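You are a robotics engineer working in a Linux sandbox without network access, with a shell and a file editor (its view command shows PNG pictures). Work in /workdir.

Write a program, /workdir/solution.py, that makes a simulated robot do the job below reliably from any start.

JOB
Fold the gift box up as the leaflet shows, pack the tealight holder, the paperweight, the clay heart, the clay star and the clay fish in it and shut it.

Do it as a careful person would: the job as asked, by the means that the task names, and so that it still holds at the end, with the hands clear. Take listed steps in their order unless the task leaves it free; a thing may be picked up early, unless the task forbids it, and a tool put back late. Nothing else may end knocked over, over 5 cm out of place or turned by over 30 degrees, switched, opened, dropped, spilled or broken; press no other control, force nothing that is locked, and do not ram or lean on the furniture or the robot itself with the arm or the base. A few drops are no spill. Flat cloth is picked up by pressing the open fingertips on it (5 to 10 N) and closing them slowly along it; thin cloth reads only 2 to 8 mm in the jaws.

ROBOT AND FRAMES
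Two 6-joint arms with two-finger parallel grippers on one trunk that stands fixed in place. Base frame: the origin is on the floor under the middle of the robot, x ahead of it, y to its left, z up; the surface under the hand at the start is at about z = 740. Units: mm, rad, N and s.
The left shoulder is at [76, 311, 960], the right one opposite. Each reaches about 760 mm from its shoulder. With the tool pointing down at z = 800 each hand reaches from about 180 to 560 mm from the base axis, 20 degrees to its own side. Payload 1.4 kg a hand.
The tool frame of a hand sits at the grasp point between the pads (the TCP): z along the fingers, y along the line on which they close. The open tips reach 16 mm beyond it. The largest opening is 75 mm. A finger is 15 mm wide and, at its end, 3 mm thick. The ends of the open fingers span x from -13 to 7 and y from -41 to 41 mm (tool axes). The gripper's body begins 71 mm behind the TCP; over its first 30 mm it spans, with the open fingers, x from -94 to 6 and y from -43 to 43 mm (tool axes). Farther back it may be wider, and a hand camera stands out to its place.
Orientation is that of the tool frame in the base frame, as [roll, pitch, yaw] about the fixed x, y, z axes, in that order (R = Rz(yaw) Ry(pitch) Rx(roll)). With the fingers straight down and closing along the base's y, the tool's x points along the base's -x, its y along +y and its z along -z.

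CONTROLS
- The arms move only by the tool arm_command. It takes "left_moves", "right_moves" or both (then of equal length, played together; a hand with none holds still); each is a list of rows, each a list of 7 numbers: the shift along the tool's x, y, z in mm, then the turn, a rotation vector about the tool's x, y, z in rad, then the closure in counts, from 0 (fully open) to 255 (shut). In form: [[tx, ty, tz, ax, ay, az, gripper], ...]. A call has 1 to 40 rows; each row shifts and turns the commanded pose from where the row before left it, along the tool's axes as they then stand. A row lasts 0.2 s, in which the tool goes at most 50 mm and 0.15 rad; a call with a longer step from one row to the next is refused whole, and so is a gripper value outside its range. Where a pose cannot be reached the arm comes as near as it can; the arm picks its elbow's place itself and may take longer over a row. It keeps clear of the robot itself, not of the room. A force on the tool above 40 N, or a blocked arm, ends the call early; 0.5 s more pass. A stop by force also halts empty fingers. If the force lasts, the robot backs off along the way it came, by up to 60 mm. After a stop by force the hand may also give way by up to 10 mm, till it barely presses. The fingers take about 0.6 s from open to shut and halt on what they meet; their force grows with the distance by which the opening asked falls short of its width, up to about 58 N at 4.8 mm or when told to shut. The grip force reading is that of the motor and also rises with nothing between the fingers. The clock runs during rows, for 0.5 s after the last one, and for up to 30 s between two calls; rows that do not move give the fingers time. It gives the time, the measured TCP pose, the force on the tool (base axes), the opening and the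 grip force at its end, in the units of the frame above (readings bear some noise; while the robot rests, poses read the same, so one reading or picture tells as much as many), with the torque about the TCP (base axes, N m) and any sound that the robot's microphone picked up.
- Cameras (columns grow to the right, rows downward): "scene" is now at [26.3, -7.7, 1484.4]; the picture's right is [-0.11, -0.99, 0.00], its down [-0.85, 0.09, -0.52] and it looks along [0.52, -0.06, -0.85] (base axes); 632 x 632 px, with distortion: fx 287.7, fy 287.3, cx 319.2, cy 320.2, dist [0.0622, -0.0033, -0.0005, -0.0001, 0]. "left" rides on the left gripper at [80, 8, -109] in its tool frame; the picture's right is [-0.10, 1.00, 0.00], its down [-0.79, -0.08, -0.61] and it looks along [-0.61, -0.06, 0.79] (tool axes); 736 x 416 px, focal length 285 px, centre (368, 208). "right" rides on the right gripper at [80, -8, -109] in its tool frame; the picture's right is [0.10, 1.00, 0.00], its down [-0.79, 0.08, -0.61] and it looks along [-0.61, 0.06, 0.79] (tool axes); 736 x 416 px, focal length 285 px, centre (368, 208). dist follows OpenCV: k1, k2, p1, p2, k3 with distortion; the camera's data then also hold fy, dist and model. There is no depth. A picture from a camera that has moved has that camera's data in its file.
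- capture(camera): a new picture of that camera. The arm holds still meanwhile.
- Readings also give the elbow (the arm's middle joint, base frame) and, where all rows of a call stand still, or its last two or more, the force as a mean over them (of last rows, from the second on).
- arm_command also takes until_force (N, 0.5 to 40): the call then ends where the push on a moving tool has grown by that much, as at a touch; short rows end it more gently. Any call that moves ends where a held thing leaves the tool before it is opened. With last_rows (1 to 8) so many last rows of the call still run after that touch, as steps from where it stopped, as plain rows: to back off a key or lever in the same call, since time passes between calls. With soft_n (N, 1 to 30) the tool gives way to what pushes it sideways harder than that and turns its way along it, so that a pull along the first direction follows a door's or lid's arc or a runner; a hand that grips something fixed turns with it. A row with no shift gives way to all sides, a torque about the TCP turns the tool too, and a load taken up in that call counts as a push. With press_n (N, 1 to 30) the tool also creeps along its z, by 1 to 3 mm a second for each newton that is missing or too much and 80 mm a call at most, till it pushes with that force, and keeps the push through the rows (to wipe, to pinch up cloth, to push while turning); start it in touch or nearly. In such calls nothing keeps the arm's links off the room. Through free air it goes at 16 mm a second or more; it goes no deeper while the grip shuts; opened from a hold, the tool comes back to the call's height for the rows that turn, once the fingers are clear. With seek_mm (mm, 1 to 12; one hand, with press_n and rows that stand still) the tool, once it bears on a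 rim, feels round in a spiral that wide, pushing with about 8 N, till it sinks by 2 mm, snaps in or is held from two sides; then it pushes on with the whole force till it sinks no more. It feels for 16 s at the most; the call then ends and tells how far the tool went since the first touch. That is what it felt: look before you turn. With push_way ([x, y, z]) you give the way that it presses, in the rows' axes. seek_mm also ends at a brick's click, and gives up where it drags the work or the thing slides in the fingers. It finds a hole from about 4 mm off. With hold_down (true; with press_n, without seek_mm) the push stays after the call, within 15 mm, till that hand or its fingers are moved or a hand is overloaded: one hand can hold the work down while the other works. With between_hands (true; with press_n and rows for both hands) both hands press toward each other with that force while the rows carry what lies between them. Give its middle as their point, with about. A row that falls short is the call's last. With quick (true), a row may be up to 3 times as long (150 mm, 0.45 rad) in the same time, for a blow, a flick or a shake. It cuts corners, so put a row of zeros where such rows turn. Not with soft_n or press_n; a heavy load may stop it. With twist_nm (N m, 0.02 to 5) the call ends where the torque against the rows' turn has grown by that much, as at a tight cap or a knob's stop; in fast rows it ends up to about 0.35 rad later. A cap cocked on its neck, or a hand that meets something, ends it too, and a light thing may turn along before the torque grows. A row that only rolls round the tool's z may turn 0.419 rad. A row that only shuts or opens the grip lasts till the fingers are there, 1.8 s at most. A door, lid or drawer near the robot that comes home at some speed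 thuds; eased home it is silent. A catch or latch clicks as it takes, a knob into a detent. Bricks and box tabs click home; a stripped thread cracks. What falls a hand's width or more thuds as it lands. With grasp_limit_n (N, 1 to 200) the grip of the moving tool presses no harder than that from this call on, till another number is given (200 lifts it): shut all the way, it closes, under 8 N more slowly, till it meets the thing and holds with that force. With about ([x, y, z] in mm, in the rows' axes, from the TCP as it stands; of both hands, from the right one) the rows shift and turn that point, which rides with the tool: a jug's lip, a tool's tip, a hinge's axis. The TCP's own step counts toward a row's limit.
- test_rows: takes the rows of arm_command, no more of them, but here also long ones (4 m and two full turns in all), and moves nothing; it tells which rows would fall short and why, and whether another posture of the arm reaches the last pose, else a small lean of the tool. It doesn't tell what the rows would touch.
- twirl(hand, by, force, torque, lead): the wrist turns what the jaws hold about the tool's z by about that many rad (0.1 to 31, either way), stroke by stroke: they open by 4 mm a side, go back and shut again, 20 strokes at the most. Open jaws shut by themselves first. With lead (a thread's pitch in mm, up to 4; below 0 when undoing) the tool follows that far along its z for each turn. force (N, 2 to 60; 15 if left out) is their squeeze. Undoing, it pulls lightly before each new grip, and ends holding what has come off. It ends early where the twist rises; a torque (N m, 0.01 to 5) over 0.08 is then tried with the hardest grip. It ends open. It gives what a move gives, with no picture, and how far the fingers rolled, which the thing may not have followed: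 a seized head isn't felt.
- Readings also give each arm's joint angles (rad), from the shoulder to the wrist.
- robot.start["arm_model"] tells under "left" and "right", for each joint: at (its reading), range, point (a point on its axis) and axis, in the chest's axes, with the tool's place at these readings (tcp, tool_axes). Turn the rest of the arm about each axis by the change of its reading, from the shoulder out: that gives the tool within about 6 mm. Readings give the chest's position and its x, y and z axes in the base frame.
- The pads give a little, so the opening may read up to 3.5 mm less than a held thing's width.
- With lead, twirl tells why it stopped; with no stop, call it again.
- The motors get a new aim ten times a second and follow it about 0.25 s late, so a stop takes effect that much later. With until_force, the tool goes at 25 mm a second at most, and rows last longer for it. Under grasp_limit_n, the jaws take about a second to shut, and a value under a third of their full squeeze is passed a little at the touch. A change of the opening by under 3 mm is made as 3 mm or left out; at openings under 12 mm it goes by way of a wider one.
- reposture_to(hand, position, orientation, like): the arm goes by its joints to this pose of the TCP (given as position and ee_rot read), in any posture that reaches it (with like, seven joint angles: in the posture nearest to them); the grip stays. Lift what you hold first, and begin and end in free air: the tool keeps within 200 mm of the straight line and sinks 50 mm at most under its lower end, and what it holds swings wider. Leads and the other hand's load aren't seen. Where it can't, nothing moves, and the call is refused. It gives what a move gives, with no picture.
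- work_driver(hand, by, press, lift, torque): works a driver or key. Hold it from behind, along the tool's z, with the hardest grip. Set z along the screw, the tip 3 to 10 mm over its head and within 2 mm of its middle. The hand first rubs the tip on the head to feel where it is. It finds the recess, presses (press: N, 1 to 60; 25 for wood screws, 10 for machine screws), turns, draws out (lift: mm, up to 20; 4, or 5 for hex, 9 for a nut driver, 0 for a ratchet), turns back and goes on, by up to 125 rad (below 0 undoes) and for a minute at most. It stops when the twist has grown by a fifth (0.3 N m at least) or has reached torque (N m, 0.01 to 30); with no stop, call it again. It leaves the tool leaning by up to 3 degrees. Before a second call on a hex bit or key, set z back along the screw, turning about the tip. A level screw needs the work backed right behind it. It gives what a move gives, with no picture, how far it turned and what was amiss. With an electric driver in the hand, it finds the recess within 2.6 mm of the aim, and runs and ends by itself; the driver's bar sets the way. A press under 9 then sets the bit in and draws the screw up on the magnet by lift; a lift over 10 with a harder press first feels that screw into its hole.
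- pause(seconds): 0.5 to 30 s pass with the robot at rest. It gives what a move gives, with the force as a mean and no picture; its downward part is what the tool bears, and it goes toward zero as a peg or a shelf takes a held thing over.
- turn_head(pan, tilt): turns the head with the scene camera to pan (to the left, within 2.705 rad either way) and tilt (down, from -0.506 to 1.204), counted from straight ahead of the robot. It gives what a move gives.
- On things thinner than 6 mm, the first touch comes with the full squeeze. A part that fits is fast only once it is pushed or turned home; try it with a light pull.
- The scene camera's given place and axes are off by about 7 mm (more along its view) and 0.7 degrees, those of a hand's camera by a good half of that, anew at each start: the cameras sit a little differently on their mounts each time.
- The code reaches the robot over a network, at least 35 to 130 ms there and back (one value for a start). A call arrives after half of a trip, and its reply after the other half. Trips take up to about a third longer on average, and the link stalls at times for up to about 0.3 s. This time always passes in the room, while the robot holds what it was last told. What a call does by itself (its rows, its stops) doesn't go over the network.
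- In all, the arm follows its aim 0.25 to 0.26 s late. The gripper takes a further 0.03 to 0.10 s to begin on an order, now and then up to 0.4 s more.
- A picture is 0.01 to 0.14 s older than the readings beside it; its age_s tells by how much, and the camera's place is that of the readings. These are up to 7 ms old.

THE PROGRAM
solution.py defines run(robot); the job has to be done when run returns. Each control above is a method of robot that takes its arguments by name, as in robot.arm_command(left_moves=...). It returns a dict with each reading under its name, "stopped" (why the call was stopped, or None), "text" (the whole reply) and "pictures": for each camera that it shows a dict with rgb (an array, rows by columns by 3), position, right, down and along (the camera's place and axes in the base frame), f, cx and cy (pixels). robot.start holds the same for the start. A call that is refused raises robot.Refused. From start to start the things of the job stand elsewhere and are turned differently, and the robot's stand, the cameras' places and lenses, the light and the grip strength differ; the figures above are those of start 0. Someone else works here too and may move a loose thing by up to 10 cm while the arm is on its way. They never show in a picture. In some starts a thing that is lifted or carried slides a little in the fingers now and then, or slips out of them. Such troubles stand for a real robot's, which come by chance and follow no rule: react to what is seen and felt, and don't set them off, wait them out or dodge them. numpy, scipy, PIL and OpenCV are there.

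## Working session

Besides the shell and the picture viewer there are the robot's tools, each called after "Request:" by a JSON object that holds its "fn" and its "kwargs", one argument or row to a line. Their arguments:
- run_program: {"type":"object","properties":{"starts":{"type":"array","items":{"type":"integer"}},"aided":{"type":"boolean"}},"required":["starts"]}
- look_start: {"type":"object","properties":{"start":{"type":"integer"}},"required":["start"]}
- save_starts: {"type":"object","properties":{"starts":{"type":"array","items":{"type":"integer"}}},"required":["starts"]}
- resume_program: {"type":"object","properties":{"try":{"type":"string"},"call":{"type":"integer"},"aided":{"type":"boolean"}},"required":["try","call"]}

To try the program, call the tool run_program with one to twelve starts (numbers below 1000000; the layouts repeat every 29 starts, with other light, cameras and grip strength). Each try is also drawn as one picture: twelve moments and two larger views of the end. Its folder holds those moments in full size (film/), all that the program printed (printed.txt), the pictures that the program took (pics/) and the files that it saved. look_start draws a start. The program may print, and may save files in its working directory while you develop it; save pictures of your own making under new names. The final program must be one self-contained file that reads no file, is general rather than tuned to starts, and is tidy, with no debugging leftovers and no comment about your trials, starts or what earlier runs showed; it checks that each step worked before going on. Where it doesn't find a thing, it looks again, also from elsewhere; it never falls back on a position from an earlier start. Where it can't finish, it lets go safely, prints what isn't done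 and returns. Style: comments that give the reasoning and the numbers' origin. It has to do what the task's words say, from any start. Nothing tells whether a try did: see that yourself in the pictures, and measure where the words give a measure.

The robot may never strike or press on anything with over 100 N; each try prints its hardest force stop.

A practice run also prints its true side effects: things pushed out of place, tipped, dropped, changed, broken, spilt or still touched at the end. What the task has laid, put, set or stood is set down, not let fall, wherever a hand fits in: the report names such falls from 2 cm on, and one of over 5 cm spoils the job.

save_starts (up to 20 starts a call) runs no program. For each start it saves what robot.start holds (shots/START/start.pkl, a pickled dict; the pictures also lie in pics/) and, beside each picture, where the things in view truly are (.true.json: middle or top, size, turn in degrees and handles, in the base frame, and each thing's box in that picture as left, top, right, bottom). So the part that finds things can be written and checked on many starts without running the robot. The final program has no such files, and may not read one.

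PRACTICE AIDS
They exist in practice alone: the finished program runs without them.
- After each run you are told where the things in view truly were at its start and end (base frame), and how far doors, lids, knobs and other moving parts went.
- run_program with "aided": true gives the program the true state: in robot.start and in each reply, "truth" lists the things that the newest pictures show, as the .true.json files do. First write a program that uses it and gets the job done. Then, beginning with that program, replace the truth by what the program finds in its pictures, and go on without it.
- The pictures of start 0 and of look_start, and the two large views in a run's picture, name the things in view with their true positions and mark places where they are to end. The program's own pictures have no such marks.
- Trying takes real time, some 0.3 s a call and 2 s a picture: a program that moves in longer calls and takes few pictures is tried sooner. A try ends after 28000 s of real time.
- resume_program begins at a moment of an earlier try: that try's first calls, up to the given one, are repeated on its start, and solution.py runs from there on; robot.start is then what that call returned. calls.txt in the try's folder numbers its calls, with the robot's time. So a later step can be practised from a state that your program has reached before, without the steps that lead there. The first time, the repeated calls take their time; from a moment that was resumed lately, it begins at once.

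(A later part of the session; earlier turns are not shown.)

```bash
cd /workdir; for d in 079_start7 078_start22; do echo "--- $d"; awk '/roll the front/{p=1} /far wing up/{p=0} p' runs/$d/out.txt | tail -19 | cut -c1-135 | sed 's/steer l miss//'; done; grep -n "" runs/079_start7/calls.txt | awk '$0 ~ /70[5-9]\.|71[0-9]\./' | cut -c1-150
```

```text
--- 079_start7
     [-1.8  1.4 -0. ] x [-0.  -0.6 -0.6] gap 74.9 0.1  top=82.0 front=73.4 ffe=90.2 
     [-1.3 -0.9  1.4] x [-0.  -0.4 -0.5] gap 74.9 0.1  top=78.3 front=81.7 ffe=99.0 
     [-1.5 -1.   1.4] x [0. 0. 0.] gap 74.9 0.1  front=83.9 ffe=101.7 
     [-0.8  2.3 -4. ] x [-0.  -0.1  0.2] gap 48.3 1.7  top=73.8 front=90.6 nfe=96.5 ffe=107.6 
     [-0.7  2.2 -0.6] x [-0.   0.  -0.5] gap 47.9 0.6  inner=6.9 
     [-0.9 -0.1  3.3] x [-0.   0.4 -0.4] gap 47.9 0.1  top=91.1 front=88.6 nfe=93.5 ffe=103.5 fs=90.9 ns=89.6 
     [-1.1 -0.7 -2.9] x [-0.   0.6  0.4] gap 44.1 0.1  top=92.7 inner=10.3 nfe=90.0 ffe=101.8 
     [ -1.1   0.2 -11.3] x [-0.   0.4 -0.3] gap 41.6 3.0  top=90.6 inner=15.6 
     [ -1.    0.3 -11.1] x [-0.   0.1 -3.1] gap 41.3 2.2  
     [ -1.2   0.3 -10.9] x [-0.  -0.1 -4. ] gap 41.3 1.8  
     [ -0.9   2.5 -17.7] x [-0.  -0.2 -4. ] gap 40.2 11.7  inner=21.5 
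     [-0.9  2.3 11.5] x [-0.  -0.2 -4. ] gap 33.6 1.2  inner=51.8 front=90.4 top=98.5 ffe=90.6 
     [-0.9 -0.5  1.8] x [-0.   0.4 -1. ] gap 32.5 0.1  inner=56.9 
     [-1.   1.9  2.1] x [-0.   0.4 -0.6] gap 32.9 1.5  inner=53.4 
  lead left 9 [-0. -2.  0.] [0.5 1.1 0.2]
  lead right 85 [  0.    5.9 -21. ] [ 1.3 -0.1 -0.3]
  !! 710.2 stopped in row 13 (left hand): the held thing left the tool; the commanded pose is now the measured one []
    snap l miss [-0.9  1.8  1.5]  gap 8.8 32.0  inner=110.1 top=70.0 fs=88.3 err [-0.1 -0.9] 0.6
 look 728 box [378.8  14.8] -0.6 err [ 0.8 -0.5] 0.4 fit 0.000 front=90(89.8) top=82(69.9) inner=84(108.2) 
--- 078_start22
    hold r miss [-2.3 -2.8 -1. ] x [-1.5 -5.2 22.7] gap 0.0 40.9  inner=5.7 top=80.9 front=23.7 
     [-0.5 -2.8 -1. ] x [0. 0. 0.] gap 74.9 0.0  
     [-0.1 -2.5  0.8] x [ 0.  -0.6 -0.5] gap 74.9 0.5  front=40.1 
     [-0.2  2.5 -2.6] x [ 0.  -1.  -0.6] gap 74.9 0.3  front=64.2 
     [ 0.4  3.2 -1.3] x [ 0.  -0.8 -1. ] gap 74.9 0.2  top=79.3 front=78.6 nfe=88.5 ffe=91.4 
     [ 0.4  0.4 -0.5] x [-0.  -0.3 -1. ] gap 74.9 0.2  top=75.0 front=86.1 nfe=95.7 ffe=98.7 
     [-0.4  0.9 -0.6] x [0. 0. 0.] gap 74.9 0.2  front=88.9 nfe=99.2 ffe=102.1 
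     [-0.1  1.6 -2.3] x [ 0.   0.2 -0. ] gap 48.1 0.9  front=90.9 
     [-0.   1.6 -0.4] x [-0.   0.3 -0.4] gap 48.1 0.8  inner=9.0 nfe=98.5 
     [-0.3 -0.6  3.7] x [-0.   0.6 -0.3] gap 48.1 0.0  top=91.3 front=88.3 nfe=93.5 ffe=95.8 fs=90.0 ns=89.7 
     [-0.2 -2.7  0.3] x [0.  0.8 0.6] gap 43.9 0.1  top=94.7 inner=15.6 nfe=90.4 ffe=91.9 
     [-0.2 -0.6 -4.5] x [0.  0.5 0.5] gap 40.8 0.1  top=96.5 inner=20.7 
     [-1.  -0.2  0.3] x [ 0.   0.2 -0.6] gap 38.2 1.3  inner=40.5 ffe=91.2 
     [-1.2 -0.7  1.6] x [ 0.   0.2 -0.6] gap 31.5 1.5  inner=53.6 top=98.0 
     [-0.6 -0.3  1. ] x [ 0.   0.2 -0.2] gap 31.5 2.8  inner=55.8 
     [-0.7 -0.1  1.3] x [0.  0.2 0.1] gap 31.7 2.9  
    snap l miss [-0.6  0.4  1.7]  gap 8.3 52.0  inner=107.0 top=73.3 fs=88.8 err [-0.1 -2. ] -0.1
  !! 707.8 None ['heard: click, click']
 look 717 box [363.1  15.4] 0.9 err [ 0.5 -0.5] -0.1 fit 0.000 front=90(89.5) top=79(83.4) inner=85(95.7) 
275:275 705.7 s arm_command
276:276 706.9 s arm_command
277:277 710.2 s arm_command
278:278 712.4 s arm_command
279:279 714.9 s arm_command
280:280 717.9 s arm_command
```

```bash
cd /workdir; ls; wc -l src/*.py
```

```text
dev
pics
runs
shots
solution.py
src
start0
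tmp
   355 src/1core.py
   460 src/2see.py
   264 src/3station.py
   238 src/4pack.py
   464 src/5fold.py
   167 src/6lid.py
    13 src/7main.py
    61 src/dev.py
  2022 total
```

```bash
cd /workdir; cat src/1core.py
```

```text
import re
from collections import namedtuple
from functools import partial
from itertools import product

import cv2
import numpy as np
from scipy.ndimage import maximum_filter1d
from scipy.optimize import least_squares
from scipy.spatial.distance import cdist
from scipy.spatial.transform import Rotation

TABLE = 740.0
HANDS = ("left", "right")
UP = np.array([0, 0, 1.0])
inv, norm = np.linalg.inv, np.linalg.norm


class Trouble(Exception):
    """A step cannot be done or did not go as planned."""


# ---------------------------------------------------------------- geometry

def turn(vector):
    return Rotation.from_rotvec(np.asarray(vector, float)).as_matrix()


def turn_of(matrix):
    return Rotation.from_matrix(matrix[:3, :3]).as_rotvec()


def about(axis, degrees):
    return turn(np.radians(degrees) * np.eye(3)["xyz".index(axis)])


def frame(axes=np.eye(3), origin=(0, 0, 0)):
    pose = np.eye(4)
    pose[:3, :3] = axes
    pose[:3, 3] = origin
    return pose


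def small(x):
    return frame(turn(x[3:6]), x[:3])


def carry(pose, points):
    return np.asarray(points, float) @ pose[:3, :3].T + pose[:3, 3]


def unit(vector):
    vector = np.asarray(vector, float)
    return vector / norm(vector, axis=-1, keepdims=True)


def on_table(x, y, yaw):
    return frame(turn([0, 0, yaw]), [x, y, TABLE])


def yaw_of(pose):
    return np.arctan2(pose[1, 0], pose[0, 0])


def between(a, b, share):
    return frame(a[:3, :3] @ turn(share * turn_of(a[:3, :3].T @ b[:3, :3])),
                 a[:3, 3] + share * (b[:3, 3] - a[:3, 3]))


def stance(facing, lean_x=0.0, lean_y=0.0):
    """Tool axes with the fingers down and the tool's x toward the azimuth `facing`;
    the wrist then leans toward +x and +y by the given degrees."""
    return about("y", lean_x) @ about("x", -lean_y) @ about("z", facing) @ np.diag([1.0, -1.0, -1.0])


# -------------------------------------------------------------------- arms

# The fingertip as the hand cameras show it (tool axes): 11 mm wide, 2.7 mm thick.
TIP_FRONT, TIP_BACK, TIP_Z, TIP_THICK = 6.5, -4.8, 14.8, 2.7
TIP = np.array([1, 0, TIP_Z])
OPEN = 75.0


def hand_balls(opening):
    """Balls (x, y, z, radius; tool axes) that cover a hand, measured in the other hand's pictures."""
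    finger = np.array([(1, 1.5, 9, 6), (-3, 3, -4, 10), (-9, 6, -22, 16), (-10, 14, -44, 18), (-38, 14, -47, 17),
                       (-8, 16, -62, 18), (-41, 16, -62, 18), (-74, 16, -62, 18)]) + [0, opening / 2, 0, 0]
    body = [(x, y, -76, 21) for x in (-76, -44, -12) for y in (-25, 25)] \
        + [(-44, 0, z, 34) for z in (-105, -135, -165, -195)] \
        + [(x, 0, -122, 9) for x in (5, 25, 45, 65)] + [(87, 0, -121, 23)]
    return np.vstack([finger, finger * [1, -1, 1, 1], body])


def apart(a, b):
    """The least distance between two sets of balls."""
    return (cdist(a[:, :3], b[:, :3]) - a[:, 3:] - b[:, 3]).min(initial=999)


# One row's aim: the tool's true pose, the opening, and the push (N, and N mm about the TCP).
Aim = namedtuple("Aim", "pose opening push", defaults=(None, np.zeros(6)))


class Arm:
    """One arm: the maker's kinematics, and corrections fitted to the hand camera's pictures."""

    JOINTS = [0, 1, 3, 4, 5, 6]      # the third reading belongs to no joint
    # Expected size of each correction: joint zeros, base shift and turn, camera
    # shift and turn, sag per N m of gravity, and play.
    SPREAD = np.r_[.02, .015, .015, .06, .04, .05, [12] * 3, [.012] * 3, [3] * 3, [.005] * 3,
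                   .0001, .0006, .0006, .0015, .0015, .0001, [.001] * 6]
    STIFFNESS = np.array([80, 80, 80, 10, 10, 10.])      # N m a rad, from pressing on the table
    USUAL = np.r_[[0] * 18, 0, .0004, .0004, .0036, .0022, 0, 0, 0, 0, .002, .002, 0]

    def __init__(self, start, name):
        self.name = name
        self.side = 1 if name == "left" else -1
        model = start["arm_model"][name]
        chest = frame(np.array(start["chest axes"]).T, start["chest position"])
        self.at, self.limits, points, axes = (np.array(model[key], float)[self.JOINTS]
                                              for key in ("at", "range", "point", "axis"))
        self.limits[2, 0] = .42      # with a straighter elbow the arm lags by centimetres and seconds
        self.points, self.axes = carry(chest, points), unit(axes) @ chest[:3, :3].T
        self.tool = chest @ frame(turn(turn_of(np.array(model["tool_axes"]).T)), model["tcp"])
        s = self.side
        self.given_mount = frame(turn(turn_of(np.array([[-.0975 * s, -.787, -.6092],
                                                        [.9952, -.0771 * s, -.0596 * s],
                                                        [0, -.6121, .7907]]))), [80.15, 7.8 * s, -109.3])
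        self.fix = self.USUAL.copy()
        self.read(start)
        self.settle()
        self.opening = self.gap

    def read(self, reply):
        self.joints = np.array(reply[self.name + "_joint angles"], float)[self.JOINTS]
        self.reading = frame(Rotation.from_euler("xyz", reply[self.name + "_ee_rot"]).as_matrix(),
                             reply[self.name + "_position"])
        self.gap = reply[self.name + "_finger_gap"]
        self.force = np.array(reply[self.name + "_ft_force"], float)
        self.squeeze = reply[self.name + "_finger_force"]

    def settle(self, push=np.zeros(6)):
        """Takes the arm's aim to be where it is, with that push."""
        self.push = push
        self.aim, self.aim_joints = self.pose, self.joints
        self.command = self.chain(self.wound(self.joints, push))[0] @ inv(self.chain(self.joints)[0]) @ self.reading

    def chain(self, joints):
        """The tool's pose by the maker's model, with each joint's place and axis."""
        pose, points, axes = np.eye(4), [], []
        for point, axis, r in zip(self.points, self.axes, turn(self.axes * (joints - self.at)[:, None])):
            points.append(pose[:3, :3] @ point + pose[:3, 3])
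            axes.append(pose[:3, :3] @ axis)
            pose = pose @ frame(r, point - r @ point)
        return pose @ self.tool, np.array(points), np.array(axes)

    def gravity(self, joints, push=np.zeros(6)):
        """The load on each joint (N m): gravity, from rough link masses, less the tool's push."""
        tool, p, axes = self.chain(joints)
        centres = np.array([p[0], (p[1] + p[2]) / 2, (p[2] + p[3]) / 2, p[4], p[5], (p[5] + tool[:3, 3]) / 2])
        weights = np.triu(np.tile(9.81e-3 * np.array([0, 1.4, 1.0, .45, .4, .7]), (6, 1)))
        levers = weights @ centres - weights.sum(1)[:, None] * p
        return levers[:, 0] * axes[:, 1] - levers[:, 1] * axes[:, 0] \
            - (np.cross(axes, tool[:3, 3] - p) @ push[:3] + axes @ push[3:]) / 1000

    def bend(self, joints, fix, torque=None):
        torque = self.gravity(joints) if torque is None else torque
        return fix[:6] + fix[18:24] * torque + fix[24:30] * np.tanh(torque / .1)

    def seat(self, fix):
        return frame(origin=self.points[0]) @ small(fix[6:12]) @ frame(origin=-self.points[0])

    def true_pose(self, joints, fix=None, torque=None):
        fix = self.fix if fix is None else fix
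        return self.seat(fix) @ self.chain(joints + self.bend(joints, fix, torque))[0]

    @property
    def pose(self):
        """Where the tool truly is. The pose reading is finer than the joint readings."""
        return self.true_pose(self.joints, torque=self.gravity(self.joints, self.push)) \
            @ inv(self.chain(self.joints)[0]) @ self.reading

    @property
    def mount(self):
        return self.given_mount @ small(self.fix[12:18])

    def solve(self, goal, seed=None, push=np.zeros(6)):
        """Joint readings at which the tool truly is at goal, and by how many mm they miss it."""
        joints = np.array([0, .8, 1.3, .8, 1.57, 0]) if seed is None else seed.copy()
        goal = inv(self.seat(self.fix)) @ goal
        for step in range(50):
            if step < 3 or step % 4 == 0:
                bend = self.bend(joints, self.fix, self.gravity(joints, push))
            tool, points, axes = self.chain(joints + bend)
            miss = np.r_[goal[:3, 3] - tool[:3, 3], 200 * turn_of(goal[:3, :3] @ tool[:3, :3].T)]
            if norm(miss) < .03:
                break
            slope = np.vstack([np.cross(axes, tool[:3, 3] - points).T, 200 * axes.T])
            change = np.linalg.solve(slope.T @ slope + (10 + miss @ miss / 2) * np.eye(6), slope.T @ miss)
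            joints = np.clip(joints + change, *self.limits.T)
        return joints, norm(miss)

    def wound(self, joints, push):
        """The joints' aims at which the soft arm gives that push."""
        tool, points, axes = self.chain(joints)
        return joints + (np.cross(axes, tool[:3, 3] - points) @ push[:3] + axes @ push[3:]) / 1000 / self.STIFFNESS

    def lasting(self, aim, joints=None):
        """The Aim with as much of its push as a call may end on. An arm that ends more than
        50 mm, and 3.3 mm for each newton, off its command counts as blocked."""
        if not aim.push.any():
            return aim
        joints = self.solve(aim.pose, joints, aim.push)[0]
        lead = norm((self.chain(self.wound(joints, aim.push))[0] - self.chain(joints)[0])[:3, 3])
        return aim._replace(push=aim.push * 40 / max(40, lead - 3.2 * norm(aim.push[:3])))

    def make_up(self, extra, aim, most, plane):
        """The further push (N), at most `most`, that makes up what the fingertips miss of an aim.
        Both count only in a plane, given as the matrix that projects onto it."""
        tool, points, axes = self.chain(self.joints)
        levers = np.cross(axes, carry(tool, TIP) - points) @ plane
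        give = levers.T @ (levers / (1000 * self.STIFFNESS[:, None]))      # mm a newton
        extra = extra + .8 * np.linalg.solve(give + np.eye(3), plane @ self.miss(aim))
        return extra * min(1, most / (norm(extra) + 1e-9))

    def miss(self, aim):
        return carry(aim.pose, TIP) - carry(self.pose, TIP)

    def balls(self, joints, opening):
        """Balls that cover the hand, the wrist and the forearm."""
        tool, p, _ = self.chain(joints + self.bend(joints, self.fix))
        hand = hand_balls(opening)
        arm = [p[2] + s * (p[3] - p[2]) for s in np.linspace(0, 1, 7)] + [p[4], (p[3] + p[4]) / 2]
        centres = carry(self.seat(self.fix), np.vstack([carry(tool, hand[:, :3]), arm]))
        return np.c_[centres, np.r_[hand[:, 3], [50] * 9]]

    def room(self, joints):
        """By how many mm a posture keeps off the joints' limits, a stretched elbow and the robot's own
        front. That front is at x = 157 up to z = 915, and the robot keeps even an open hand off it."""
        limits = np.minimum(joints - self.limits[:, 0], self.limits[:, 1] - joints) @ np.diag([100, 100, 45, 100, 100, 100])
        hand = hand_balls(OPEN)
        x, _, z = carry(self.chain(joints)[0], hand[:, :3]).T - hand[:, 3]
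        return min(*limits, np.maximum(x - 157, z - 915).min())


def pushing(aim, extra):
    """The Aim with a further push at the fingertips."""
    return aim._replace(push=aim.push + np.r_[extra, np.cross(aim.pose[:3, :3] @ TIP, extra)])


def closure(opening):
    return float(np.clip(255 * (1 - opening / OPEN), 0, 255))


class Rig:
    """Moves the hands through true poses and keeps the readings."""

    def __init__(self, robot):
        self.robot = robot
        self.arms = {name: Arm(robot.start, name) for name in HANDS}
        self.left, self.right = self.arms["left"], self.arms["right"]
        self.reply = robot.start
        self.unsure = set()      # the arms whose command a stop has changed

    def other(self, arm):
        return self.left if arm is self.right else self.right

    def take(self, reply):
        self.reply = reply
        for arm in self.arms.values():
            arm.read(reply)
        odd = [l for l in reply["text"].split("\n") if not l.startswith(("time", "left_", "right_", "chest", "head", "left joints", "right joints", "stops so", "stopped in"))]  # DEV
        for a in self.arms.values():  # DEV
            if reply["stopped"] or norm((a.command - a.reading)[:3, 3]) > 47 + 3.3 * norm(a.push[:3]): log("  lead", a.name, round(norm((a.command - a.reading)[:3, 3])), a.push[:3], a.force)  # DEV
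        if odd or reply["stopped"]: log("  !!", reply["time"], reply["stopped"], odd)  # DEV

    def rows(self, aims):
        """The rows that take each arm to its Aim. The robot allows 50 mm and 0.15 rad a row."""
        goals, rows = {}, []
        for arm, aim in aims.items():
            arm.aim, arm.opening, arm.push = aim
            arm.aim_joints, miss = arm.solve(arm.aim, arm.aim_joints, arm.push)
            if miss > 1: log("  !! miss", arm.name, round(miss, 1), arm.aim_joints.round(2))  # DEV
            goals[arm] = arm.chain(arm.wound(arm.aim_joints, arm.push))[0]
        near = apart(*[a.balls(a.aim_joints, a.opening) for a in self.arms.values()]); self.nearest = min(near, getattr(self, "nearest", 999))  # DEV
        ways = [inv(arm.command) @ goal for arm, goal in goals.items()]
        for left in range(int(max(max(norm(way[:3, 3]) / 49, norm(turn_of(way)) / .148) for way in ways)) + 1, 0, -1):
            rows.append({})
            for arm, goal in goals.items():
                way = inv(arm.command) @ goal
                row = np.r_[way[:3, 3], turn_of(way)] / left
                arm.command = arm.command @ small(row)
                rows[-1][arm.name + "_moves"] = [*row.tolist(), closure(arm.opening)]
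        return rows

    def play(self, tracks, carrying=False, **options):
        """Runs lists of Aims together, one list an arm."""
        steps = [{arm: track[min(index, len(track) - 1)] for arm, track in tracks.items()}
                 for index in range(max(map(len, tracks.values())))]
        rows = [(index, row) for index, aims in enumerate(steps) for row in self.rows(aims)]
        for first in range(0, len(rows), 40):
            part = [row for _, row in rows[first:first + 40]]
            self.take(self.robot.arm_command(**{key: [row[key] for row in part] for key in part[0]}, **options))
            stopped = self.reply["stopped"] or ""
            if not stopped and "out of reach" not in self.reply["text"]:
                continue
            row = re.search(r"row (\d+)", stopped or self.reply["text"].split("out of reach")[1])
            index = rows[min(first + int(row.group(1) if row else 1), len(rows)) - 1][0]
            wanted = {arm: Aim(arm.aim, arm.opening, arm.push) for arm in self.arms.values()} | steps[index]
            # A stop makes both hands' commands the measured poses; a row that falls short keeps its push.
            for arm in self.arms.values() if stopped else tracks:
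                arm.settle(wanted[arm].push * (not stopped))
                self.unsure.add(arm)
            if carrying or "left the tool" not in stopped:
                raise Trouble(stopped or "a pose was out of reach")
            # Card that yields between the jaws counts as a lost load, so the pushes are built up again.
            self.play({arm: self.track(arm, aim, 9) for arm, aim in wanted.items()}, **options)
            return self.play({arm: [aims[arm] for aims in steps[index:]] for arm in tracks}, **options)

    @staticmethod
    def track(arm, goals, step=25.0):
        """Rows of at most `step` mm, and a third as many newtons, from the arm's aim through Aims."""
        rows, last = [], Aim(arm.aim, arm.opening, arm.push)
        goals = goals if isinstance(goals, list) else [goals]
        for goal in goals[:-1] + [arm.lasting(goals[-1])]:
            goal = goal._replace(opening=last.opening) if goal.opening is None else goal
            way = inv(last.pose) @ goal.pose
            count = int(np.ceil(max(.5, norm(way[:3, 3]) / step, norm(goal.push[:3] - last.push[:3]) / (step / 3),
                                    norm(turn_of(way)) / min(.13, step / 100))))
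            rows += [Aim(between(last.pose, goal.pose, s), goal.opening, last.push + s * (goal.push - last.push))
                     for s in np.arange(1, count + 1) / count]
            last = goal
        return rows

    def move(self, arm, goals, step=25.0, **options):
        self.play({arm: self.track(arm, goals, step)}, **options)

    def steer(self, arm, aims, most, crease, step=8):
        """Goes through pushing Aims. The card never resists quite as foreseen, so what the fingertips
        miss across the crease is made up by a further push of at most `most` N."""
        extra, across = np.zeros(3), np.eye(3) - np.outer(crease, crease)
        for aim in aims:
            for _ in range(3):
                self.move(arm, pushing(aim, extra), step)
                note(self, "steer", arm, aim, extra)  # DEV
                spent, extra = norm(extra) > most - .1, arm.make_up(extra, aim, most, across)
                if spent or norm(across @ arm.miss(aim)) < 6:
                    break

    def wait(self, seconds):
        self.take(self.robot.pause(seconds=seconds))

    def picture(self, camera):
        reply = self.robot.capture(camera=camera)
        keep(self, camera, reply)  # DEV
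        return reply["pictures"][camera]
```

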